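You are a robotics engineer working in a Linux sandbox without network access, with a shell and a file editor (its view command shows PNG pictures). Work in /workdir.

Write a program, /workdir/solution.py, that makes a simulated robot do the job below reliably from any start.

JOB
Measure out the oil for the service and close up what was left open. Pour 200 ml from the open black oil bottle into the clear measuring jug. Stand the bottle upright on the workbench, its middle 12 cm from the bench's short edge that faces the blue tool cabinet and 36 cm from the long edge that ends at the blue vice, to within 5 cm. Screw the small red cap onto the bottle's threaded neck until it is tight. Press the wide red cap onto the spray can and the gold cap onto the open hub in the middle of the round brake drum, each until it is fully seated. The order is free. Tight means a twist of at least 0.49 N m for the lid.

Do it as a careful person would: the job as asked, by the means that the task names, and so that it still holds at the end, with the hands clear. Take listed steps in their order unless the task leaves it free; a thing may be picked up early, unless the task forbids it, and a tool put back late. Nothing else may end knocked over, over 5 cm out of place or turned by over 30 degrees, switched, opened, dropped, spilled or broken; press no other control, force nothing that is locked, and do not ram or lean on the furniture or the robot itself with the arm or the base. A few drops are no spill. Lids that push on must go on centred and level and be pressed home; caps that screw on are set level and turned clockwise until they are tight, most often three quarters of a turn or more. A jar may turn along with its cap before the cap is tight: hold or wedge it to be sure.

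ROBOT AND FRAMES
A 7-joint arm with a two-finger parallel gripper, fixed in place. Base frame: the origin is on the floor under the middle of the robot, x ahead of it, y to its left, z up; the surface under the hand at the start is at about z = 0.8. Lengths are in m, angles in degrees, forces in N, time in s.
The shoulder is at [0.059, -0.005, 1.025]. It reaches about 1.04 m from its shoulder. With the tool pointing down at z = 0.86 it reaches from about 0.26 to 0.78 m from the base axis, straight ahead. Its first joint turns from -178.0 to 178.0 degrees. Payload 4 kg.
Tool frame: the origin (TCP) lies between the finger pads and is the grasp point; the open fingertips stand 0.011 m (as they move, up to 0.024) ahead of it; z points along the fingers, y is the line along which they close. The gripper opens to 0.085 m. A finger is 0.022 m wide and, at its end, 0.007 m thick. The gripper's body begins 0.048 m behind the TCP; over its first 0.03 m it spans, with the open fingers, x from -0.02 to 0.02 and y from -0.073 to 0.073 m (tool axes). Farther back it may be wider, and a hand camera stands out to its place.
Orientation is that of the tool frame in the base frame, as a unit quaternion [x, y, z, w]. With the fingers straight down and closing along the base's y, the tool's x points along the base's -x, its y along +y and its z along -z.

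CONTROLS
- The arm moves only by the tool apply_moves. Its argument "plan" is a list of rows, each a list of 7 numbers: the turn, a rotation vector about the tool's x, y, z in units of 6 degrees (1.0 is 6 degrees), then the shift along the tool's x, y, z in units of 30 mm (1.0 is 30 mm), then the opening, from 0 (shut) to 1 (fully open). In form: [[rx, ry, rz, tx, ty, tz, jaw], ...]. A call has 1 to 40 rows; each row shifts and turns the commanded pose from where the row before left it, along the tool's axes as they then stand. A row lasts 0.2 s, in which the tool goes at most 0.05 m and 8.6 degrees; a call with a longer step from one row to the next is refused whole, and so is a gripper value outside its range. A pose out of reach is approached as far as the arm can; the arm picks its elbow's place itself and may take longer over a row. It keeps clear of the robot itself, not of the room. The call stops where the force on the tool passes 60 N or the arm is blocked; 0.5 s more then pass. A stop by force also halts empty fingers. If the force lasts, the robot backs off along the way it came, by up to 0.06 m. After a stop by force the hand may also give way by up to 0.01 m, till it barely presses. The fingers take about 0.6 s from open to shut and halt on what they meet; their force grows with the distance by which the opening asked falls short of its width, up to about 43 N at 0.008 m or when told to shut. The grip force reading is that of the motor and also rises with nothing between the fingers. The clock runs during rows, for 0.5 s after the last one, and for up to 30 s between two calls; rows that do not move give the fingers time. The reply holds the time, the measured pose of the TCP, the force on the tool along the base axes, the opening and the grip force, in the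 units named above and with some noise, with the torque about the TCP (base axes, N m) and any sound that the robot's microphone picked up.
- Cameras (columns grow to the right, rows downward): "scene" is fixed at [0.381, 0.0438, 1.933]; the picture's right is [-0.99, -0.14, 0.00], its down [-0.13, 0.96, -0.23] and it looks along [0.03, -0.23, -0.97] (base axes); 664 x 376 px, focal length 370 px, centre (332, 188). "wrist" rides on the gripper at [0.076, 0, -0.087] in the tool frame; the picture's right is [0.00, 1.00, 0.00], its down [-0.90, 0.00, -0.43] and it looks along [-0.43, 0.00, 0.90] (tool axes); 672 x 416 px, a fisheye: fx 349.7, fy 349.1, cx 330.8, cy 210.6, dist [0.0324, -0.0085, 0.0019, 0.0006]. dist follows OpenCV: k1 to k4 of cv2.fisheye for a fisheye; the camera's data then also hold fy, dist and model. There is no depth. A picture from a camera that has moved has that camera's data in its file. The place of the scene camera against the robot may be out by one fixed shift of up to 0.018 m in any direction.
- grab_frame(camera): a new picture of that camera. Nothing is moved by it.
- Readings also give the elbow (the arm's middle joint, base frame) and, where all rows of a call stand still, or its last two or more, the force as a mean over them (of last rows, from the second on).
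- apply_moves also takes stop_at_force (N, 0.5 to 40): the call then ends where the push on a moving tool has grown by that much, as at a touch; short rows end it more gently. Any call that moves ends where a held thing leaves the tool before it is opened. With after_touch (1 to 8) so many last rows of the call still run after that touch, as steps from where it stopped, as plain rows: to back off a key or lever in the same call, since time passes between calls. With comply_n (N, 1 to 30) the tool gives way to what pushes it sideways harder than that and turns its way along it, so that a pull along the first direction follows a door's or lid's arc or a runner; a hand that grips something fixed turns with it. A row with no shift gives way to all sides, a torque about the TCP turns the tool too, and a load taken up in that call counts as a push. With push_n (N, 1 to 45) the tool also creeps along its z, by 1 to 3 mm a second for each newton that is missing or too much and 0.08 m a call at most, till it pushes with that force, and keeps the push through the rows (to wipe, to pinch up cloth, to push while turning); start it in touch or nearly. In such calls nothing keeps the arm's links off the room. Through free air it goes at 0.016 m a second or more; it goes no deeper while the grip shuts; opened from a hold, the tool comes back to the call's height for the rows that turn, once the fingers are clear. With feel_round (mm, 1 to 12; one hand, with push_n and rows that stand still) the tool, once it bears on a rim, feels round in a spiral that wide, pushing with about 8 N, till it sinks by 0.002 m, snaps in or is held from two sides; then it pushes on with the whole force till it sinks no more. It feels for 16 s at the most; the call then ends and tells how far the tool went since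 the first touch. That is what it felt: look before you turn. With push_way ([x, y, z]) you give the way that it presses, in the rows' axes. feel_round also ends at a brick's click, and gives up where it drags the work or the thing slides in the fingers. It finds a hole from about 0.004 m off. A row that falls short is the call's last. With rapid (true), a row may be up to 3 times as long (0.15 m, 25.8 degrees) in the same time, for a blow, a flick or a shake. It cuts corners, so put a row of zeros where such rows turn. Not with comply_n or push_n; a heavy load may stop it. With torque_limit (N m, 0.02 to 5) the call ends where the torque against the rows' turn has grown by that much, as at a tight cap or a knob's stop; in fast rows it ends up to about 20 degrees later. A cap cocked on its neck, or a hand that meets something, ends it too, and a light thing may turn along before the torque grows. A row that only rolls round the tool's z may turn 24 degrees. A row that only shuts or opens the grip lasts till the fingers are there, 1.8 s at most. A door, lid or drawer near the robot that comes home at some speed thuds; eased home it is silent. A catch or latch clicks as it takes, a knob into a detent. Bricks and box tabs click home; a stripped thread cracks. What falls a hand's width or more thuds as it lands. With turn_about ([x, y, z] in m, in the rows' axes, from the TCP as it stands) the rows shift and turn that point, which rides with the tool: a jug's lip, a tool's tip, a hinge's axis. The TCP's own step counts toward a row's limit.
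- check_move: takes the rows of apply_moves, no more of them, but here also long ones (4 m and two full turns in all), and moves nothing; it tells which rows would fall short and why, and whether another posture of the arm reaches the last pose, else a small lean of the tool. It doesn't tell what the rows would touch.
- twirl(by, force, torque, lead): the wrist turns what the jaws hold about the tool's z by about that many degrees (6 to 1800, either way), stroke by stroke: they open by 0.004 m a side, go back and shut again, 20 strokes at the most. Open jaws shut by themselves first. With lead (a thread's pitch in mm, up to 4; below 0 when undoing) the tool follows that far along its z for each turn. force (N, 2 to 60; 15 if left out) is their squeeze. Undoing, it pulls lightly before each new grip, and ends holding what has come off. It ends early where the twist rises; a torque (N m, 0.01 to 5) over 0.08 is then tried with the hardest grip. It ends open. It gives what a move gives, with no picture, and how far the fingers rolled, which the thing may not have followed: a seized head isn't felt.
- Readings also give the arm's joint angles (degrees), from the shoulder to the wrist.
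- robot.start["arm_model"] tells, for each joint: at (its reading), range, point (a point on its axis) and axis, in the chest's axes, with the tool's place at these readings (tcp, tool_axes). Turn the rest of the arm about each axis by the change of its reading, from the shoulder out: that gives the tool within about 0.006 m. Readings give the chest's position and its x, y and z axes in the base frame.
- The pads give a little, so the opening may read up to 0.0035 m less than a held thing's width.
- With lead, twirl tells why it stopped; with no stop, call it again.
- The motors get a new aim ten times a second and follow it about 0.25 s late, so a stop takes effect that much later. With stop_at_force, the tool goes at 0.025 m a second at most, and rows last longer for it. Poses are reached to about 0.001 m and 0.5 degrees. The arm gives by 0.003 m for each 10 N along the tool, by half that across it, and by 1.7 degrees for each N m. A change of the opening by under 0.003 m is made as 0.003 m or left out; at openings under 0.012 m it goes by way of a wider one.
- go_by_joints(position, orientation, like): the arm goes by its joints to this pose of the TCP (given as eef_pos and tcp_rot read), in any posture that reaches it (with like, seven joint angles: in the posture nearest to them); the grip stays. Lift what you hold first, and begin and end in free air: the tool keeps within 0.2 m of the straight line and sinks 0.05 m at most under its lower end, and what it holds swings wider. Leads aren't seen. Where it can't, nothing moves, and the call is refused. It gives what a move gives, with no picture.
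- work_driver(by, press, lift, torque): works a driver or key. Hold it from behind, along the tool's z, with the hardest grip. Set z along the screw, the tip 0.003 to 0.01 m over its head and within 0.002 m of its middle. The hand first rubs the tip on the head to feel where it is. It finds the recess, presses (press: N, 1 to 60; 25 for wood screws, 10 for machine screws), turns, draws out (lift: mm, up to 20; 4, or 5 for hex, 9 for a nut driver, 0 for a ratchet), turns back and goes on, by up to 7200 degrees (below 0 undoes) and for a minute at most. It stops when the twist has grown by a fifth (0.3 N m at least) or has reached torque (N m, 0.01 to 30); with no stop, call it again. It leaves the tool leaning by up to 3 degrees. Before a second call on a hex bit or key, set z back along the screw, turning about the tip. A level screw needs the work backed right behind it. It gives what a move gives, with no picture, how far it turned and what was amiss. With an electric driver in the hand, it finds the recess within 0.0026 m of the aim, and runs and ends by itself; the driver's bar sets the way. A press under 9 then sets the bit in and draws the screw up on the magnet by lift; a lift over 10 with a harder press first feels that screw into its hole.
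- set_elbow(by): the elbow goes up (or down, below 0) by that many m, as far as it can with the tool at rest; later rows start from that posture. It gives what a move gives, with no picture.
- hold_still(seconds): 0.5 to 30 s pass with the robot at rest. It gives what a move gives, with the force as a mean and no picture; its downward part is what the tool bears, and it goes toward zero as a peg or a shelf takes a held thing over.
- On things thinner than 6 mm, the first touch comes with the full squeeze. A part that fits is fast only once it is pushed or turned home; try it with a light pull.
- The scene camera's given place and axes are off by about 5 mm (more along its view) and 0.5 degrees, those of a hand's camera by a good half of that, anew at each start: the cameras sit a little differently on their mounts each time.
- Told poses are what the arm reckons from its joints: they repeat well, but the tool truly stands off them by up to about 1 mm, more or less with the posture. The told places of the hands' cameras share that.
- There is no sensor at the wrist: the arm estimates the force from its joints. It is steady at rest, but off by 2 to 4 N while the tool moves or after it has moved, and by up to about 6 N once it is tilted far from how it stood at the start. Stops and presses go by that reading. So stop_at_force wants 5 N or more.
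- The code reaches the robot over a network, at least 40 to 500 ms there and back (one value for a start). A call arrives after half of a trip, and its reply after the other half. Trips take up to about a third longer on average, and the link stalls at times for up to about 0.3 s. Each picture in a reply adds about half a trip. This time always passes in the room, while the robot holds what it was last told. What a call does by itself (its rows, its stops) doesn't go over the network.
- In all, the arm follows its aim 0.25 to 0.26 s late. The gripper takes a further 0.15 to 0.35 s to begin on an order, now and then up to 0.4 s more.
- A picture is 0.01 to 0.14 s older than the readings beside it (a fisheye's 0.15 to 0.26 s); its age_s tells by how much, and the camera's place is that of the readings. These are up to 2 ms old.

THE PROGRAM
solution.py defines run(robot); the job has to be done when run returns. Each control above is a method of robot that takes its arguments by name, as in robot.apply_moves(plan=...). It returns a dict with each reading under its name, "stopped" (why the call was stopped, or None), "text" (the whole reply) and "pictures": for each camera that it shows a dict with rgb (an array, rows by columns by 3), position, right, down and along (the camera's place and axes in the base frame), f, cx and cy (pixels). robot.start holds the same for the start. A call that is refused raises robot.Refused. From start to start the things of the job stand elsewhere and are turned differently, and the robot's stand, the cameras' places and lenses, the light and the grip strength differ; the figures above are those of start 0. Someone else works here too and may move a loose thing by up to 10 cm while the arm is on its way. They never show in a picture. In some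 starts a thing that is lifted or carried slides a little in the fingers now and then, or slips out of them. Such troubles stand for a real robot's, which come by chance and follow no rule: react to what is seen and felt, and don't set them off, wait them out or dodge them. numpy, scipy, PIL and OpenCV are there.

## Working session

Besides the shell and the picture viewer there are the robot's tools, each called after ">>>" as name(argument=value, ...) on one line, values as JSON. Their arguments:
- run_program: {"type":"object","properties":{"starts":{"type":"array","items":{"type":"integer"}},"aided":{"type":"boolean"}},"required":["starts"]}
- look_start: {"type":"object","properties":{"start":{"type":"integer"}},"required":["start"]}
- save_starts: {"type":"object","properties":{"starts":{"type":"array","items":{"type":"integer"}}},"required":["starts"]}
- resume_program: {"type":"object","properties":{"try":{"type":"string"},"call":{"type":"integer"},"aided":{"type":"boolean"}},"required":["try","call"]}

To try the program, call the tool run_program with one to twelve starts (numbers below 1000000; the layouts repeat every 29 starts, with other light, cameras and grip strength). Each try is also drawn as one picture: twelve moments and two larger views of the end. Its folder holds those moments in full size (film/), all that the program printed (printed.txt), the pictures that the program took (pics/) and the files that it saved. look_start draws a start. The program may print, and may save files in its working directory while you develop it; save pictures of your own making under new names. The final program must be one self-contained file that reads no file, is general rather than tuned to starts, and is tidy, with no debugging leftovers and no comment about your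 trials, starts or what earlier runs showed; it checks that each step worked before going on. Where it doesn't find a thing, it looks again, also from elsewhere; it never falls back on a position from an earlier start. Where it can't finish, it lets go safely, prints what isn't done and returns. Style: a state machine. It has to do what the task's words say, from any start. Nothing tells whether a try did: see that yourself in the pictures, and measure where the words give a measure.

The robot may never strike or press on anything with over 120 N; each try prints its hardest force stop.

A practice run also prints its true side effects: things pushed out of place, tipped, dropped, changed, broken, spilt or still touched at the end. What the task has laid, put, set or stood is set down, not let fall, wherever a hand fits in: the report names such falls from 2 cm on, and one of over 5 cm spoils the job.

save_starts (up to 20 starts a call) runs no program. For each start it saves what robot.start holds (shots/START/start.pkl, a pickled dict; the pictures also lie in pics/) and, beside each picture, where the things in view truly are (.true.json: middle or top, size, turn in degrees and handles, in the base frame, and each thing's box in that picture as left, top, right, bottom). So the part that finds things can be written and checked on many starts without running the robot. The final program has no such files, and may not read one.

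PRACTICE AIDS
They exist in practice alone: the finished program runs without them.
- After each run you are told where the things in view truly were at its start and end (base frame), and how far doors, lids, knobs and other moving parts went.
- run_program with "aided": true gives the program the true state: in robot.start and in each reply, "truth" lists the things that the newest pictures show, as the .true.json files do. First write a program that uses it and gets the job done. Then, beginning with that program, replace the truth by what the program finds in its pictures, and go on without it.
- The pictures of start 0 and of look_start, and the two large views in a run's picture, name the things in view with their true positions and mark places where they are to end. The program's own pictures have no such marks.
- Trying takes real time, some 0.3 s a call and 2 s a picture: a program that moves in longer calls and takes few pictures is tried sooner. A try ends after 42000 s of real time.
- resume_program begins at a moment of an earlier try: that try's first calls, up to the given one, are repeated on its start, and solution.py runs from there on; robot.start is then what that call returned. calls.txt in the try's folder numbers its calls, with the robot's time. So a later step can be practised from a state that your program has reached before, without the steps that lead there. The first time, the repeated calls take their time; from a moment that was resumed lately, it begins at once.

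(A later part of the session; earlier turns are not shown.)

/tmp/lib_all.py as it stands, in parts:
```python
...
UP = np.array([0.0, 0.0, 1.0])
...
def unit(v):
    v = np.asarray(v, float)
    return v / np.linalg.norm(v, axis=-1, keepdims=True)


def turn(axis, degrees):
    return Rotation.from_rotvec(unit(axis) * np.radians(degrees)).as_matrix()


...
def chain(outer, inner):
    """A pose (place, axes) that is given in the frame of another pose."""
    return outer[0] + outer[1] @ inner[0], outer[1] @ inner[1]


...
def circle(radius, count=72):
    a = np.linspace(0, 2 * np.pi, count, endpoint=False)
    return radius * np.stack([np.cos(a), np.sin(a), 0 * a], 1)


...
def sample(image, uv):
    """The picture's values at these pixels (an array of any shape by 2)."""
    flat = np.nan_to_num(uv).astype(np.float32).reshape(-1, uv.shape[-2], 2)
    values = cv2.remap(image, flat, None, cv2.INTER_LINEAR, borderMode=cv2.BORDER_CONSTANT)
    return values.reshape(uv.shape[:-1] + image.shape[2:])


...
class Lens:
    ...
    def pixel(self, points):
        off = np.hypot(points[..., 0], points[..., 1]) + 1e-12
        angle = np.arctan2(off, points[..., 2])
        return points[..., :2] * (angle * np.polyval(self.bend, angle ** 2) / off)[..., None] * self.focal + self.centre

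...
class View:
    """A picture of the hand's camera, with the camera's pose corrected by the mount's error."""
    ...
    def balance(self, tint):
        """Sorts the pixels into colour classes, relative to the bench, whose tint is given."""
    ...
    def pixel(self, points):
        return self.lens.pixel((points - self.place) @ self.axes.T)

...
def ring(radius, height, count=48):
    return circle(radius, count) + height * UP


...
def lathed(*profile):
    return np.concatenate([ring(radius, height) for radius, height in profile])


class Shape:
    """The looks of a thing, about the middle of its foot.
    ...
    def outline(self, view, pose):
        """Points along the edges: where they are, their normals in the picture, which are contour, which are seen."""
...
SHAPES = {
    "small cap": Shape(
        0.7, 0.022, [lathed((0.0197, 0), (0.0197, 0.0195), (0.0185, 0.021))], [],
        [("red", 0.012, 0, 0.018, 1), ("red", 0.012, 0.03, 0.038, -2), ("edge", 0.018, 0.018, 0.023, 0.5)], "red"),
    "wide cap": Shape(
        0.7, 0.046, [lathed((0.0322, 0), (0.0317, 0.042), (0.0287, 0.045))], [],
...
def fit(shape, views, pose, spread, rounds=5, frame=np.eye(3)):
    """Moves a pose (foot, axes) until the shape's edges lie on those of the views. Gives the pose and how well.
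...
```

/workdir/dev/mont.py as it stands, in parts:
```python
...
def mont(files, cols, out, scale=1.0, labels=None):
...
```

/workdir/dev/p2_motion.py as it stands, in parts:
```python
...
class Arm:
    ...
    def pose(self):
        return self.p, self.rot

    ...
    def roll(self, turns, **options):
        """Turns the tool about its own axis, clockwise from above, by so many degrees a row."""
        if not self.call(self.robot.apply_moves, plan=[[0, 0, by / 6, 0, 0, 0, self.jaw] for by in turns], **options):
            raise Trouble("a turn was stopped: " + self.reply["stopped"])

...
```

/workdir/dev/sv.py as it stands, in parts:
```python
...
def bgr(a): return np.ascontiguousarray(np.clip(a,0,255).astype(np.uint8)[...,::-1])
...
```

```bash
cd /workdir; grep -v "^    {" runs/007_start4/printed.txt | cut -c1-420 | head -40; sed -n '/^def run/,$p' runs/007_start4/solution.py | head -60; cat runs/007_start4/calls.txt | sed -n '60,200p' | awk '{printf "%s %s %s | ", $1,$2,substr($4,1,5)}'
```

```text
begin t 133.5 p [0.3847, 0.315, 1.0064] F [0.2, -4.8, -10.1] T [0.57, -0.32, 1.06] w 0.0557 g 37.9 q [94.3, 42.8, 10.5, 137.3, 98.8, 80.5, -98.3] stop None []
['stopped', 'text', 'time', 'eef_pos', 'tcp_rot', 'force', 'torque', 'gripper_width', 'grasp_force', 'joint angles', 'elbow', 'chest position', 'chest axes', 'taken', 'truth', 'pictures', 'arm_model']
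85 [(134.4, -10.5), (135.6, -10.43, 0.57), (136.7, -10.35, 0.56), (137.8, -10.28, 0.57), (138.9, -10.2, 0.56), (140.1, -10.14, 0.56), (141.2, -10.12, 0.56), (142.3, -10.06, 0.56), (143.4, -10.02, 0.57), (145.6, -9.99, 0.56), (147.7, -9.91, 0.57), (149.8, -9.86, 0.58), (151.9, -9.85, 0.57), (154.1, -9.84, 0.58), (156.2, -9.8, 0.57), (158.3, -9.77, 0.57), (160.4, -9.76, 0.57), (162.6, -9.79, 0.57), (164.7, -9.75, 0.57)
88 [(178.5, -8.9), (179.6, -8.77, 0.51), (180.7, -8.61, 0.51), (181.8, -8.51, 0.52), (182.9, -8.43, 0.51), (184.1, -8.36, 0.51), (185.2, -8.3, 0.51), (186.3, -8.27, 0.52), (187.5, -8.22, 0.52), (189.6, -8.19, 0.52), (191.7, -8.14, 0.52), (193.8, -8.09, 0.52), (196.0, -8.07, 0.51), (198.1, -8.04, 0.52), (200.2, -8.02, 0.52), (202.3, -7.99, 0.51), (204.5, -7.99, 0.51), (206.6, -7.99, 0.51), (208.7, -7.99, 0.51), (210.8
91 [(214.0, -8.6), (215.1, -8.51, 0.52), (216.2, -8.38, 0.53), (217.4, -8.29, 0.52), (218.5, -8.2, 0.52), (219.6, -8.14, 0.52), (220.7, -8.09, 0.53), (221.8, -8.02, 0.53), (223.0, -7.99, 0.53), (225.1, -7.91, 0.52), (227.2, -7.86, 0.52), (229.3, -7.81, 0.53), (231.5, -7.76, 0.52), (233.6, -7.73, 0.53), (235.7, -7.73, 0.53), (237.8, -7.72, 0.53), (240.0, -7.72, 0.53)]
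back t 246.6 p [0.3872, 0.3082, 1.0801] F [0.0, -3.1, -8.0] T [0.89, -0.76, 0.53] w 0.0552 g 36.5 q [75.9, 2.3, 5.1, 142.9, 116.6, 48.9, -145.9] stop None ["joints allow a turn about the tool's z of"]
  move err [-0.0004 -0.0003  0.0135] 0.41 stopped in row 6: the force on the tool changed by as much as was asked; the commanded pose now lies on the row's line, as far along as the tool got
down t 253.7 p [0.3238, 0.2844, 0.9135] F [-0.5, -4.7, -2.2] T [0.45, -0.35, 1.0] w 0.0552 g 36.6 q [94.2, 43.5, -0.3, 130.6, 76.6, 71.9, -173.8] stop stopped in row 6: the force on the tool changed by as much as was asked; the commanded pose now lies on the row's line, as far along as the tool got ["joints allow a turn about the tool's z of", 'stopped in row 6']
j1 t 262.9 p [0.2291, 0.4555, 0.8836] F [0.2, -3.5, -2.5] T [0.3, -0.58, 0.87] w 0.0851 g 0.1 q [103.8, 67.0, -3.4, 91.6, 71.4, 97.6, -160.9] stop None ['mean force']
j2 t 265.9 p [0.2669, 0.507, 0.8933] F [-0.9, -4.7, -2.7] T [-0.01, -0.39, 0.86] w 0.0851 g 0.0 q [98.6, 84.1, 17.4, 37.9, 50.7, 115.6, -125.4] stop None ['mean force']
 plan [ 61.5   3.3   0.3  88.    9.4  49.5 -14.8]
  at t 273.2 p [0.3504, 0.4501, 1.1998] F [0.1, -2.7, -3.6] T [0.96, -0.36, 0.32] w 0.0851 g 0.0 q [62.2, 3.5, 1.0, 87.9, 9.6, 49.8, -14.9] stop None []
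 plan [ 50.6   2.9  -1.7 125.2 -23.2  12.6  28.7]
  at t 276.2 p [0.3238, 0.3868, 1.0155] F [0.9, 1.5, -1.4] T [0.38, -0.1, 0.23] w 0.0851 g 0.2 q [49.9, 2.9, -2.5, 125.5, -22.9, 12.1, 28.1] stop None []
 plan [ 35.5  16.4  -2.3 141.2  46.6 -35.7 -19.5]
  at t 281.8 p [0.332, 0.38, 0.9566] F [0.5, 0.6, 7.7] T [-0.21, 0.02, 0.39] w 0.0851 g 0.1 q [33.5, 14.8, -7.0, 139.8, 46.0, -30.0, -20.5] stop None []
 plan [  89.4   16.3   -2.5  120.6 -108.8  -51.5   56.4]
  at t 291.9 p [0.2759, 0.414, 1.0031] F [0.5, -1.8, -3.4] T [0.5, -0.21, 0.38] w 0.0851 g 0.0 q [85.6, 16.3, -6.9, 120.8, -107.6, -52.3, 55.5] stop None []
 plan [54.7 14.2 -0.2 87.2 -2.  58.1  5.8]
  at t 301.7 p [0.35, 0.4313, 1.0808] F [3.4, -0.3, -2.2] T [0.31, 0.2, 0.35] w 0.0851 g 0.1 q [54.5, 14.1, -0.4, 87.4, -2.0, 57.9, 5.8] stop None []
def run(robot):
    a=A(robot); K=Kin(pickle.load(open('/workdir/shots/4/start.pkl','rb')))
    def go(p,R,tag='',q=None):
        p=np.array(p,float); q=K.solve(p,R) if q is None else q; print(tag,'plan',None if q is None else np.round(q,1))
        if q is None: return False
        try: a.joints(p,R,q)
        except robot.Refused as e: print('refused',e); return False
        a.show('  at'); return True
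    def bt(r):
        for t in r.get('truth') or []:
            if 'bottle' in t['name'] or 'jug' in t['name']: print('   ',{k:v for k,v in t.items() if k not in('size','box')})
    B=np.array([.354,.281,0.8]); J=np.array([.357,.444,0.8]); az=-7
    u=np.array([np.cos(np.radians(az)),np.sin(np.radians(az)),0]); Z=np.array([0,0,1.])
    def pose(psi,th,side):
        # bottle frame: u forward, v left, w up; tips toward -side*v
        Rb=rot(Z,psi)@rot([1,0,0],side*th)
        way=rot(Z,psi)@np.array([0,-side,0.])
        lipb=np.array([0,-side*0.016,0.223])
        h=np.interp(th,[0,30,50,70,100],[0.25,0.19,0.125,0.07,0.05])
        back=np.interp(th,[0,30,50,100],[0.12,0.05,0.015,0.015])
        lip=J+Z*(0.145+h*(1 if th>0 else 1))-way*back
        return lip+Rb@(np.array([-0.03,0,0.11])-lipb),Rb@lean(0,20)
    R=lean(az,20); g=B-0.03*u+0.11*Z; pre=g-0.06*R[:,2]
    psi=25; side=-1; a.jaw=0; a.show('begin'); print(list(robot.start))
    for th,n in ((85,24),(88,20),(91,16)):
        a.follow([pose(psi,th,side)]); out=[(a.last['time'],a.last['force'][2])]
        for k in range(n):
            a.hold(0.5 if k<8 else 1.5); out.append((a.last['time'],a.last['mean force'][2],a.last['torque'][0]))
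            if 'sound' in a.last['text'] : print(a.last['text'])
        print(th,out); a.snap(f's{th}','scene')
    a.follow([pose(psi,t,side) for t in range(85,-1,-3)]); a.show('back'); bt(a.snap('back'))
    a.move(g+0.2*Z,R,step=0.02,turn=4); a.move(g+0.01*Z,R,step=0.02); 
    a.move(g-0.01*Z,R,step=0.002,stop_at_force=6); a.show('down'); a.grip(1); a.move(pre,R); bt(a.snap('done'))
    a.move(pre+[0,0,0.2],R); a.move(pre+[0,0.17,0.2],R)
    a.move(*look_pose(J+[0,0,0.05],0.24,-5,28)); a.hold(0.5); a.snap('jug1'); a.show('j1')
    a.move(*look_pose(J+[0,0,0.07],0.22,-35,28)); a.hold(0.5); a.snap('jug2'); a.show('j2')
    a.move(a.p+[0,0,0.25]); 
    go([0.35,0.45,1.2],lean(50,50))
    for i,(d,azi,el) in enumerate(((0.25,60,75),(0.2,70,62),(0.25,20,65),(0.3,60,95))):
        go(*look_pose(J+[0,0,0.09],d,azi,el)); a.hold(0.5); a.snap(f'top{i}')
60 90.7 apply | 61 92.3 hold_ | 62 93.9 hold_ | 63 95.5 hold_ | 64 95.7 grab_ | 65 97.0 apply | 66 98.6 hold_ | 67 100.2 hold_ | 68 101.9 hold_ | 69 102.0 grab_ | 70 103.3 apply | 71 104.9 hold_ | 72 106.5 hold_ | 73 108.2 hold_ | 74 108.3 grab_ | 75 109.6 apply | 76 111.2 hold_ | 77 112.9 hold_ | 78 114.5 hold_ | 79 114.6 grab_ | 80 115.9 apply | 81 117.5 hold_ | 82 119.2 hold_ | 83 120.8 hold_ | 84 120.9 grab_ | 85 122.2 apply | 86 123.8 hold_ | 87 125.5 hold_ | 88 127.1 hold_ | 89 127.2 grab_ | 90 128.5 apply | 91 130.1 hold_ | 92 131.8 hold_ | 93 133.4 hold_ | 94 133.5 grab_ | 95 134.4 apply | 96 135.6 hold_ | 97 136.7 hold_ | 98 137.8 hold_ | 99 138.9 hold_ | 100 140.1 hold_ | 101 141.2 hold_ | 102 142.3 hold_ | 103 143.4 hold_ | 104 145.6 hold_ | 105 147.7 hold_ | 106 149.8 hold_ | 107 151.9 hold_ | 108 154.1 hold_ | 109 156.2 hold_ | 110 158.3 hold_ | 111 160.4 hold_ | 112 162.6 hold_ | 113 164.7 hold_ | 114 166.8 hold_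 | 115 168.9 hold_ | 116 171.1 hold_ | 117 173.2 hold_ | 118 175.3 hold_ | 119 177.4 hold_ | 120 177.6 grab_ | 121 178.5 apply | 122 179.6 hold_ | 123 180.7 hold_ | 124 181.8 hold_ | 125 182.9 hold_ | 126 184.1 hold_ | 127 185.2 hold_ | 128 186.3 hold_ | 129 187.5 hold_ | 130 189.6 hold_ | 131 191.7 hold_ | 132 193.8 hold_ | 133 196.0 hold_ | 134 198.1 hold_ | 135 200.2 hold_ | 136 202.3 hold_ | 137 204.5 hold_ | 138 206.6 hold_ | 139 208.7 hold_ | 140 210.8 hold_ | 141 212.9 hold_ | 142 213.1 grab_ | 143 214.0 apply | 144 215.1 hold_ | 145 216.2 hold_ | 146 217.4 hold_ | 147 218.5 hold_ | 148 219.6 hold_ | 149 220.7 hold_ | 150 221.8 hold_ | 151 223.0 hold_ | 152 225.1 hold_ | 153 227.2 hold_ | 154 229.3 hold_ | 155 231.5 hold_ | 156 233.6 hold_ | 157 235.7 hold_ | 158 237.8 hold_ | 159 240.0 hold_ | 160 240.1 grab_ | 161 246.6 apply | 162 246.7 grab_ | 163 249.2 apply | 164 251.9 apply | 165 253.7 apply | 166 254.9 apply | 167 255.9 apply | 168 256.1 grab_ | 169 257.9 apply | 170 259.7 apply | 171 261.8 apply | 172 262.9 hold_ | 173 263.0 grab_ | 174 264.7 apply | 175 265.9 hold_ | 176 266.0 grab_ | 177 268.1 apply | 178 273.2 go_by | 179 276.2 go_by | 180 277.3 hold_ | 181 277.4 grab_ | 182 281.8 go_by | 183 282.9 hold_ | 184 283.1 grab_ | 185 291.9 go_by | 186 293.0 hold_ | 187 293.1 grab_ | 188 301.7 go_by | 189 302.9 hold_ | 190 303.0 grab_ | 
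```

```bash
cd /workdir/dev && cat mont.py; cat > t20.py <<'E'
from sv import *
def load(run,n):
    d=pickle.load(open(f'/workdir/runs/{run}/v{n:02d}.pkl','rb')); v=View(d['pic'],d['w'],d['mount']); v.balance(d['tint']); return d,v
if __name__=='__main__':
    ims=[]
    for run,n in (('028_start33',9),('028_start2',9),('028_start8',12),('028_start2',12),('028_start8',21),('028_start8',18)):
        d,v=load(run,n); (name,pose),=d['held'].items(); W=chain((d['p'],d['R']),pose)
        pts,nm,ct,sn=SHAPES[name].outline(v,W); uv=v.pixel(pts@W[1].T+W[0]); im=bgr(v.rgb)
        for u,s in zip(uv,sn): cv2.circle(im,tuple(np.int32(u)),1,(0,255,0) if s else (255,0,255),-1)
        ims.append(im)
    cv2.imwrite('v.png',np.vstack([np.hstack(ims[i:i+2]) for i in (0,2,4)]))
E
python3 t20.py
```

```text
import cv2, numpy as np, sys
def mont(files, cols, out, scale=1.0, labels=None):
    ims=[]
    for i,f in enumerate(files):
        im=cv2.imread(f) if isinstance(f,str) else f.copy()
        if scale!=1: im=cv2.resize(im,None,fx=scale,fy=scale,interpolation=cv2.INTER_AREA if scale<1 else cv2.INTER_CUBIC)
        if labels: cv2.putText(im,str(labels[i]),(4,18),0,0.6,(0,255,255),2)
        ims.append(im)
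    h=max(i.shape[0] for i in ims); w=max(i.shape[1] for i in ims)
    rows=(len(ims)+cols-1)//cols
    M=np.zeros((rows*h,cols*w,3),np.uint8)
    for i,im in enumerate(ims):
        M[(i//cols)*h:(i//cols)*h+im.shape[0],(i%cols)*w:(i%cols)*w+im.shape[1]]=im
    cv2.imwrite(out,M)
if __name__=='__main__':
    for k in range(0,30,10):
        r=range(k,k+10) 
    for k,r in enumerate([range(0,12),range(12,24),range(24,36)]):
        mont([f'shots/{i}/pics/000_scene.png' for i in r],3,f'dev/m_scene{k}.png',labels=list(r))
        mont([f'shots/{i}/pics/000_wrist.png' for i in r],3,f'dev/m_wrist{k}.png',labels=list(r))
```

View /workdir/dev/v.png

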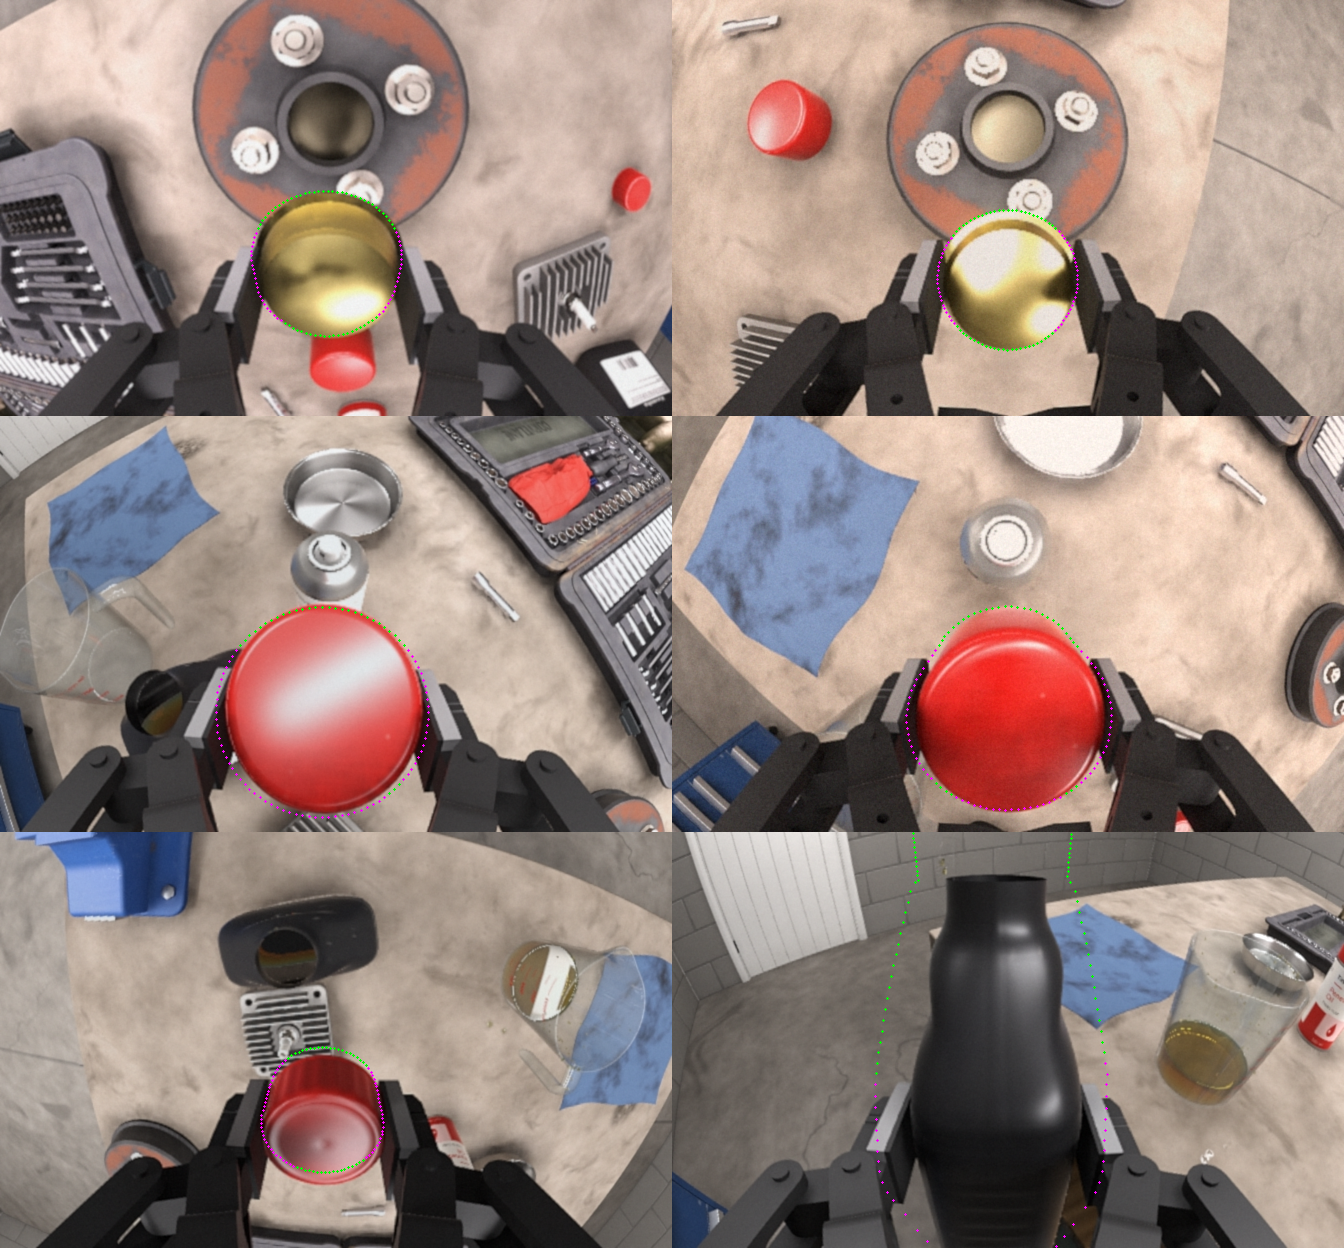

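```bash
cd /workdir/dev && cat > t21.py <<'E'
from t20 import *
def held_views():
    for f in sorted(glob.glob('/workdir/runs/0[2-9][0-9]_*/v*.pkl')):
        d=pickle.load(open(f,'rb'))
        if d.get('held') and d.get('truth') and list(d['held'])[0] in d['truth']:
            v=View(d['pic'],d['w'],d['mount']); v.balance(d['tint']); yield f[14:-4],d,v
MID={'bottle':.1115,'small cap':.011,'wide cap':.023,'gold cap':.015,'can':.081}
RIMS={'gold cap':[ring(0.0187,0.03)],'wide cap':[ring(0.030,0.0445)],'small cap':[ring(0.019,0.0205)],'bottle':[]}
def refit(name,v,d,pose,rims=True,prior=0.03):
    tool=d['p'],d['R']; sh=SHAPES[name]; parts=sh.parts; rr=RIMS[name] if rims else []
    if name=='wide cap':
        y=pose[1][1]; k=(d['w']-0.002)/0.0634-1; sq=lambda P:P+k*np.outer(P@y,y); parts=[sq(P) for P in parts]; rr=[sq(P) for P in rr]
    sh=Shape(sh.sure,sh.height,parts,rr,colour=sh.colour)
    v.free=np.ones_like(v.free)
    before=chain(tool,pose)
    spread=np.array([0.009,0.001,0.009,0.5,7,0])*(1.7 if name=='bottle' else 1)
    p,q=fit(sh,[v],before,spread,5,d['R']); p,q=fit(sh,[v],p,spread/3,5,d['R']); p,q=fit(sh,[v],p,spread/6,5,d['R'])
    q0=fit(sh,[v],before,spread/8,3,d['R'])[1]
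    return p,q,q0
if __name__=='__main__':
  rng=np.random.default_rng(1)
  for f,d,v in held_views():
    (name,pose),=d['held'].items(); t=d['truth'][name]
    for rims in (False,True):
        out=[]
        for k in range(1 if name=='bottle' else 3):
            a=rng.uniform(0,6.28); sh=0.007*(k>0)*np.array([np.cos(a),0,np.sin(a)]); R=turn([0,1,0],(k>0)*rng.uniform(-5,5))
            P,q,q0=refit(name,v,d,(R@pose[0]+sh,R@pose[1]),rims)
            e=1e3*(P[0]+P[1][:,2]*MID[name]-t['centre']); out.append('lat %.1f z %4.1f tilt %4.1f q %.2f/%.2f'%(np.hypot(*e[:2]),e[2],np.degrees(np.arccos(min(1,P[1][2,2]))),q,q0))
        print(f,name[:5],t['tilt'],int(rims),' | '.join(out))
        if name=='bottle': break
E
python3 t21.py
```

```text
026_start2/v09 gold  0 0 lat 0.1 z -2.0 tilt  3.6 q 0.74/0.73 | lat 0.1 z -1.7 tilt  1.6 q 0.74/0.05 | lat 3.7 z -9.7 tilt  3.0 q 0.82/0.46
026_start2/v09 gold  0 1 lat 4.0 z -6.5 tilt 18.2 q 0.54/0.37 | lat 1.5 z -1.2 tilt 10.7 q 0.48/0.16 | lat 1.5 z -0.8 tilt 10.3 q 0.48/0.16
027_start2/v09 gold  0 0 lat 4.1 z -10.7 tilt  4.3 q 0.83/0.75 | lat 4.1 z -10.7 tilt  5.6 q 0.83/0.47 | lat 0.5 z -1.5 tilt  1.1 q 0.75/0.07
027_start2/v09 gold  0 1 lat 3.9 z -6.4 tilt 19.0 q 0.54/0.39 | lat 1.7 z -0.9 tilt 10.3 q 0.49/0.18 | lat 3.9 z -6.5 tilt 19.0 q 0.53/0.32
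027_start21/v09 gold  0 0 lat 1.1 z -1.2 tilt  2.4 q 0.80/0.70 | lat 3.6 z -8.3 tilt  3.5 q 0.83/0.42 | lat 1.0 z -1.1 tilt  3.8 q 0.80/0.69
027_start21/v09 gold  0 1 lat 8.7 z -15.1 tilt 19.0 q 0.60/0.34 | lat 1.3 z  1.7 tilt 17.6 q 0.52/0.17 | lat 4.0 z -5.6 tilt 16.1 q 0.52/0.18
028_start2/v09 gold  0 0 lat 4.0 z -10.6 tilt  4.0 q 0.84/0.74 | lat 3.8 z -10.4 tilt  1.4 q 0.84/0.35 | lat 0.6 z -2.3 tilt  6.9 q 0.74/0.27
028_start2/v09 gold  0 1 lat 3.9 z -6.6 tilt 18.6 q 0.54/0.40 | lat 3.8 z -5.8 tilt 21.1 q 0.55/0.32 | lat 3.9 z -6.5 tilt 19.6 q 0.54/0.27
028_start2/v12 wide  0 0 lat 0.8 z  1.2 tilt  0.9 q 1.13/1.14 | lat 0.7 z  1.2 tilt  0.9 q 1.13/0.37 | lat 0.8 z  1.2 tilt  1.1 q 1.13/0.14
028_start2/v12 wide  0 1 lat 1.7 z  2.0 tilt  2.9 q 0.89/0.90 | lat 0.2 z  0.6 tilt  1.2 q 0.91/0.63 | lat 0.2 z  0.6 tilt  1.1 q 0.91/0.67
028_start33/v09 gold  0 0 lat 7.2 z -5.9 tilt  7.4 q 0.99/0.69 | lat 6.6 z -5.0 tilt  1.9 q 0.93/0.36 | lat 6.9 z -5.4 tilt  4.7 q 0.98/0.39
028_start33/v09 gold  0 1 lat 6.9 z -5.2 tilt  5.3 q 0.69/0.53 | lat 5.9 z -3.8 tilt  4.6 q 0.70/0.30 | lat 6.9 z -5.3 tilt  5.3 q 0.69/0.18
028_start33/v12 wide  0 0 lat 1.7 z  1.5 tilt  0.8 q 1.06/0.88 | lat 1.6 z  1.4 tilt  0.8 q 1.06/0.39 | lat 1.7 z  1.5 tilt  0.9 q 1.06/0.47
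028_start33/v12 wide  0 1 lat 2.4 z  2.0 tilt  2.9 q 0.81/0.68 | lat 2.3 z  2.0 tilt  2.9 q 0.80/0.23 | lat 1.3 z  1.0 tilt  1.3 q 0.82/0.31
028_start6/v09 gold  0 0 lat 1.5 z -2.9 tilt  2.8 q 0.83/0.76 | lat 1.5 z -2.9 tilt  3.1 q 0.84/0.42 | lat 1.5 z -2.8 tilt  3.5 q 0.83/0.57
028_start6/v09 gold  0 1 lat 1.7 z  0.0 tilt 15.3 q 0.53/0.42 | lat 0.8 z -2.6 tilt 10.9 q 0.52/0.36 | lat 1.9 z -0.3 tilt 14.3 q 0.53/0.33
028_start6/v12 wide  0 0 lat 1.6 z  1.0 tilt  3.2 q 1.19/1.11 | lat 1.7 z  1.1 tilt  2.8 q 1.18/0.65 | lat 1.6 z  1.1 tilt  3.3 q 1.19/1.06
028_start6/v12 wide  0 1 lat 1.8 z  0.9 tilt  4.7 q 0.87/0.81 | lat 1.7 z  0.9 tilt  4.7 q 0.87/0.40 | lat 1.8 z  1.0 tilt  4.6 q 0.87/0.20
028_start8/v09 gold  0 0 lat 5.3 z -7.7 tilt  0.3 q 0.84/0.81 | lat 0.2 z -0.9 tilt  1.3 q 0.83/0.39 | lat 5.3 z -7.6 tilt  0.3 q 0.84/0.09
028_start8/v09 gold  0 1 lat 4.1 z -3.6 tilt 18.6 q 0.65/0.43 | lat 4.2 z -4.4 tilt 11.7 q 0.58/0.47 | lat 0.1 z  1.9 tilt 11.8 q 0.56/0.15
028_start8/v12 wide  0 0 lat 2.8 z  1.6 tilt 18.7 q 1.19/1.12 | lat 1.7 z  1.1 tilt  6.8 q 1.19/0.24 | lat 1.9 z  1.2 tilt  6.7 q 1.18/0.42
028_start8/v12 wide  0 1 lat 1.8 z  1.3 tilt  6.5 q 0.89/0.81 | lat 1.7 z  1.3 tilt  6.6 q 0.89/0.57 | lat 1.8 z  1.3 tilt  6.4 q 0.89/0.56
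028_start8/v15 bottl 6 0 lat 0.7 z -0.8 tilt  6.1 q 0.98/0.07
028_start8/v16 bottl 6 0 lat 1.4 z -0.9 tilt  6.6 q 0.97/0.09
028_start8/v17 bottl 11 0 lat 2.1 z -1.0 tilt 11.6 q 0.90/0.04
028_start8/v18 bottl 15 0 lat 9.3 z -9.9 tilt 13.9 q 0.45/0.05
028_start8/v21 small 1 0 lat 0.9 z -0.6 tilt  2.2 q 1.09/0.59 | lat 0.9 z -0.6 tilt  2.6 q 1.10/0.28 | lat 0.9 z -0.6 tilt  3.0 q 1.11/0.66
028_start8/v21 small 1 1 lat 1.1 z -0.4 tilt  0.9 q 0.93/0.54 | lat 1.1 z -0.4 tilt  0.8 q 0.93/0.59 | lat 1.1 z -0.4 tilt  1.0 q 0.93/0.18
028_start8/v22 small 2 0 lat 0.8 z  0.1 tilt  5.5 q 1.08/1.07 | lat 0.9 z  0.0 tilt  5.7 q 1.08/0.27 | lat 0.9 z  0.5 tilt  2.5 q 1.08/0.34
028_start8/v22 small 2 1 lat 1.0 z  0.5 tilt  0.5 q 0.89/0.89 | lat 1.1 z  0.4 tilt  0.5 q 0.89/0.60 | lat 1.0 z  0.5 tilt  0.5 q 0.89/0.19
028_start8/v23 small 0 0 lat 0.8 z  0.9 tilt  6.1 q 1.01/0.80 | lat 0.6 z  0.9 tilt  1.4 q 0.97/0.57 | lat 1.0 z  1.3 tilt  2.3 q 0.99/0.34
028_start8/v23 small 0 1 lat 0.6 z  0.9 tilt  2.1 q 0.79/0.66 | lat 0.6 z  1.0 tilt  2.2 q 0.79/0.25 | lat 0.6 z  1.0 tilt  2.6 q 0.79/0.56
```

```bash
cd /workdir/dev && cat > t22.py <<'E'
from t21 import *
rs=np.arange(0.010,0.031,0.0004); hs=np.arange(0.0,0.036,0.0004); S=0; crops=[]; n=0
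for f,d,v in held_views():
    (name,pose),=d['held'].items()
    if name!='gold cap': continue
    W=chain((d['p'],d['R']),pose); s=np.zeros((len(hs),len(rs)))
    for i,h in enumerate(hs):
        for j,r in enumerate(rs):
            uv=v.pixel(ring(r,h,72)@W[1].T+W[0]); t=unit(np.roll(uv,1,0)-np.roll(uv,-1,0)); nm=t@[[0,-1],[1,0]]
            wave=np.stack([nm[:,0]**2-nm[:,1]**2,2*nm.prod(1)],1); s[i,j]=(sample(v.edges,uv[None])[0]*wave).sum(1).mean()
    S=S+s; n+=1; c=v.pixel(W[0]+0.015*UP).astype(int); crops.append(cv2.resize(bgr(v.rgb)[c[1]-90:c[1]+90,c[0]-90:c[0]+90],None,fx=1.8,fy=1.8,interpolation=cv2.INTER_CUBIC))
    print(f,round(np.degrees(np.arccos(-d['R'][2,2]))))
S/=n; mx=ndimage.maximum_filter(S,5)
for i,j in zip(*np.nonzero((S==mx)&(S>0.12))): print('r %.4f h %.4f  %.2f'%(rs[j],hs[i],S[i,j]))
crops.append(cv2.resize(cv2.applyColorMap(np.uint8(np.clip(S[::-1]/S.max(),0,1)*255),cv2.COLORMAP_JET),crops[0].shape[:2]))
mont(crops,4,'v.png')
E
python3 t22.py
```

```text
026_start2/v09 25
027_start2/v09 25
027_start21/v09 25
028_start2/v09 25
028_start33/v09 0
028_start6/v09 25
028_start8/v09 15
r 0.0204 h 0.0000  0.22
r 0.0244 h 0.0016  0.27
r 0.0244 h 0.0052  0.27
r 0.0212 h 0.0088  0.17
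r 0.0244 h 0.0088  0.27
r 0.0212 h 0.0100  0.17
r 0.0280 h 0.0124  0.42
r 0.0248 h 0.0196  0.47
r 0.0280 h 0.0256  0.16
r 0.0220 h 0.0272  0.62
r 0.0248 h 0.0280  0.17
r 0.0252 h 0.0324  0.16
r 0.0288 h 0.0328  0.18
r 0.0284 h 0.0352  0.20
```

View /workdir/dev/v.png

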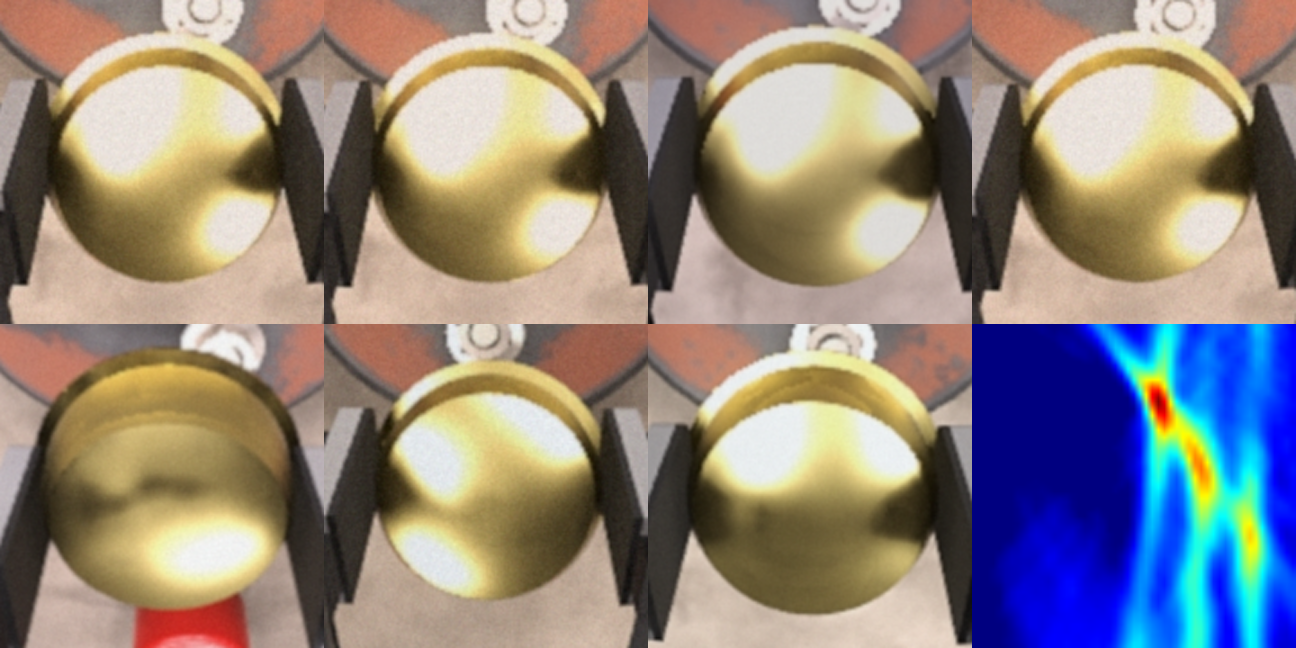

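```bash
cd /workdir/dev && cat > t23.py <<'E'
from t21 import *
import t21
t21.RIMS['gold cap']=[ring(0.022,0.0272)]
SHAPES['gold cap'].parts=[lathed((0.024,0),(0.028,0.0095),(0.028,0.012),(0.022,0.0272),(0.01,0.03))]
rng=np.random.default_rng(1)
for f,d,v in held_views():
    (name,pose),=d['held'].items(); t=d['truth'][name]
    if name!='gold cap': continue
    for col in ('gold',None):
        SHAPES['gold cap'].colour=col; out=[]
        for k in range(4):
            a=rng.uniform(0,6.28); sh=0.007*(k>0)*np.array([np.cos(a),0,np.sin(a)]); R=turn([0,1,0],(k>0)*rng.uniform(-5,5))
            P,q,q0=refit(name,v,d,(R@pose[0]+sh,R@pose[1]),True)
            e=1e3*(P[0]+P[1][:,2]*MID[name]-t['centre']); out.append('%.1f z %4.1f t %4.1f q %.2f/%.2f'%(np.hypot(*e[:2]),e[2],np.degrees(np.arccos(min(1,P[1][2,2]))),q,q0))
        print(f,col,' | '.join(out))
E
python3 t23.py
```

```text
026_start2/v09 gold 0.3 z -0.0 t  0.2 q 0.74/0.73 | 0.3 z -0.0 t  0.6 q 0.74/0.10 | 0.3 z -0.1 t  0.2 q 0.74/0.39 | 0.3 z -0.0 t  0.3 q 0.74/0.41
026_start2/v09 None 0.3 z -0.0 t  0.5 q 0.66/0.66 | 0.3 z -0.1 t  0.3 q 0.66/0.41 | 0.4 z -0.0 t  0.3 q 0.66/0.33 | 0.3 z -0.0 t  0.2 q 0.66/0.36
027_start2/v09 gold 0.6 z -0.0 t  0.4 q 0.74/0.74 | 0.5 z -0.0 t  0.2 q 0.74/0.26 | 0.6 z -0.0 t  0.4 q 0.74/0.17 | 0.6 z  0.0 t  0.4 q 0.74/0.50
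027_start2/v09 None 0.6 z  0.0 t  0.2 q 0.66/0.66 | 0.6 z  0.1 t  0.1 q 0.66/0.19 | 0.6 z  0.0 t  0.4 q 0.66/0.15 | 0.6 z  0.0 t  0.3 q 0.66/0.18
027_start21/v09 gold 1.3 z  0.2 t  0.6 q 0.80/0.64 | 1.2 z  0.3 t  0.4 q 0.80/0.15 | 1.2 z  0.3 t  0.3 q 0.80/0.15 | 1.3 z  0.2 t  0.7 q 0.80/0.18
027_start21/v09 None 1.3 z  0.3 t  0.3 q 0.72/0.57 | 2.5 z -2.1 t 14.7 q 0.50/0.17 | 2.4 z -2.2 t 14.1 q 0.50/0.31 | 1.2 z  0.2 t  0.4 q 0.72/0.16
028_start2/v09 gold 0.7 z -0.0 t  0.8 q 0.74/0.73 | 0.7 z -0.1 t  0.8 q 0.74/0.16 | 0.8 z  0.0 t  0.4 q 0.74/0.12 | 0.7 z -0.1 t  0.1 q 0.73/0.30
028_start2/v09 None 0.8 z  0.1 t  0.4 q 0.65/0.65 | 0.7 z -0.0 t  0.5 q 0.65/0.46 | 0.8 z  0.0 t  0.5 q 0.65/0.33 | 0.7 z -0.0 t  0.7 q 0.65/0.51
028_start33/v09 gold 7.2 z -6.6 t  7.5 q 0.71/0.58 | 1.0 z -0.4 t  0.6 q 0.73/0.18 | 0.9 z -0.3 t  1.0 q 0.73/0.35 | 0.9 z -0.3 t  0.8 q 0.73/0.17
028_start33/v09 None 1.1 z -0.9 t  6.1 q 0.60/0.52 | 1.0 z -0.5 t  0.8 q 0.66/0.16 | 1.0 z -0.3 t  1.2 q 0.66/0.19 | 1.0 z -0.4 t  0.8 q 0.66/0.33
028_start6/v09 gold 1.1 z -0.8 t  0.8 q 0.77/0.77 | 1.1 z -0.8 t  0.7 q 0.77/0.16 | 1.2 z -1.0 t  0.9 q 0.77/0.39 | 1.1 z -0.8 t  0.6 q 0.77/0.39
028_start6/v09 None 1.1 z -0.8 t  0.7 q 0.65/0.65 | 1.1 z -0.9 t  1.0 q 0.65/0.16 | 1.2 z -1.0 t  0.5 q 0.65/0.30 | 1.2 z -0.8 t  1.3 q 0.65/0.37
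028_start8/v09 gold 0.1 z -0.4 t  0.3 q 0.86/0.85 | 0.1 z -0.7 t  0.9 q 0.84/0.50 | 0.1 z -0.5 t  0.6 q 0.86/0.18 | 0.1 z -0.4 t  0.7 q 0.86/0.45
028_start8/v09 None 0.1 z -0.4 t  0.5 q 0.78/0.77 | 0.1 z -0.4 t  0.5 q 0.77/0.07 | 0.1 z -0.4 t  0.5 q 0.78/0.19 | 0.1 z -0.4 t  0.3 q 0.77/0.39
```

```bash
cd /workdir/dev && cat > t24.py <<'E'
import numpy as np, re
from scipy import optimize
segs=[]
for l in open('/workdir/runs/007_start4/printed.txt'):
    m=re.match(r'(\d\d) (\[\(.*)',l)
    if m: o=eval(m.group(2)); segs.append((int(m.group(1)),o[0][0],np.array([(a[0],a[1]) for a in o[1:]])))
def sim(x,n):
    on,slope,tau=x[:3]; t=133.5; P=0; out=[]; th=82
    for T,t0,d in segs:
        r=[]; prev=th
        for tt,w in d:
            tt-=0.4 if (tt-t0)<9.5 else 0.9
            while t<tt:
                th=np.interp(t,(t0-0.6,t0-0.3),(prev,T)); E=max(0,(th-on)*slope-P); P+=0.05*100/tau*(E/100)**n; t+=0.05
            r.append(w/0.00853-P)
        r=np.array(r); out.append(r-r.mean())
    return np.concatenate(out),P
for n in (1,1.25,1.5,2,2.5):
    s=optimize.least_squares(lambda x:sim(x,n)[0],[82.5,35,8],diff_step=1e-3); r,P=sim(s.x,n); print(n,s.x.round(2),r.std().round(2),round(P)); 
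    if n in(1,1.5): print(r.round(0))
# capacity from geometry
z,y,x=np.meshgrid(np.arange(0.003,0.21,0.001),np.arange(-0.0295,0.03,0.001),np.arange(-0.0595,0.06,0.001),indexing='ij')
a=np.interp(z,(0,0.147,0.1626,0.194),(0.057,0.057,0.049,0.015)); b=np.interp(z,(0,0.1626,0.194),(0.025,0.025,0.015)); c=np.minimum(b,np.interp(z,(0.147,0.1626),(0.017,0.023)))
ins=np.hypot(np.maximum(0,abs(x)-a+c),np.maximum(0,abs(y)-b+c))<c
for th in (0,30,45,55,60,65,70,73,76,78,80,82,85,88,91,94,97,100):
    t=np.radians(th); print(th,int((ins&((z-0.21)*np.cos(t)-(y-0.012)*np.sin(t)<0)).sum()*1e-3),end=' | ')
E
python3 t24.py; grep -o "'size'[^]]*]" /workdir/runs/00*/printed.txt | head -0; python3 - <<'E'
import json
t=json.load(open('/workdir/shots/4/pics/000_scene.true.json'))
for x in (t if isinstance(t,list) else t.get('things',t)):
    if 'bottle' in str(x) or 'jug' in str(x): print(x)
E
```

```text
1 [81.98 34.82  9.67] 4.19 307
[ 2.  2.  1.  2.  2. -2. -1. -1. -4. -2. -1. -4. -7. -5. -4. -4. -9. -6.
  1.  4.  5.  7. 11. 13. -8.  1.  3.  5.  5.  6.  4.  4.  1.  0.  1. -2.
 -2. -2. -1. -3. -4. -6. -3.  1. -8. -3. -2.  0.  0. -0.  2.  0.  3.  2.
  2.  3.  3.  0. -1. -3.]
1.25 [81.93 36.57  9.31] 3.76 318
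1.5 [81.84 37.86  9.55] 3.51 327
[ 3.  1. -0.  1.  0. -3. -1. -1. -4. -1.  0. -3. -5. -3. -2. -3. -8. -5.
  2.  4.  4.  5.  9. 11. -5.  1.  3.  4.  4.  5.  3.  3.  1.  1.  1. -1.
 -1. -1. -0. -3. -4. -6. -4. -0. -4. -1. -2. -0. -1. -2.  1. -1.  2.  2.
  2.  4.  4.  1. -1. -3.]
2 [81.59 39.66 11.56] 3.27 339
2.5 [81.3  40.9  16.11] 3.16 347
0 949 | 30 945 | 45 940 | 55 927 | 60 913 | 65 890 | 70 852 | 73 817 | 76 765 | 78 717 | 80 648 | 82 564 | 85 438 | 88 312 | 91 188 | 94 73 | 97 25 | 100 8 | {'name': 'motor oil bottle', 'centre': [0.354, 0.281, 0.911], 'size': [0.117, 0.058, 0.223], 'yaw': 173.0, 'tilt': 0, 'foot_top_z': [0.8, 1.023], 'box': [261, 241, 300, 301]}
{'name': 'measuring jug', 'centre': [0.357, 0.444, 0.872], 'size': [0.173, 0.12, 0.145], 'yaw': 167.0, 'tilt': 0, 'foot_top_z': [0.8, 0.945], 'handles': [[0.278, 0.461, 0.88]], 'box': [170, 223, 238, 306]}
```

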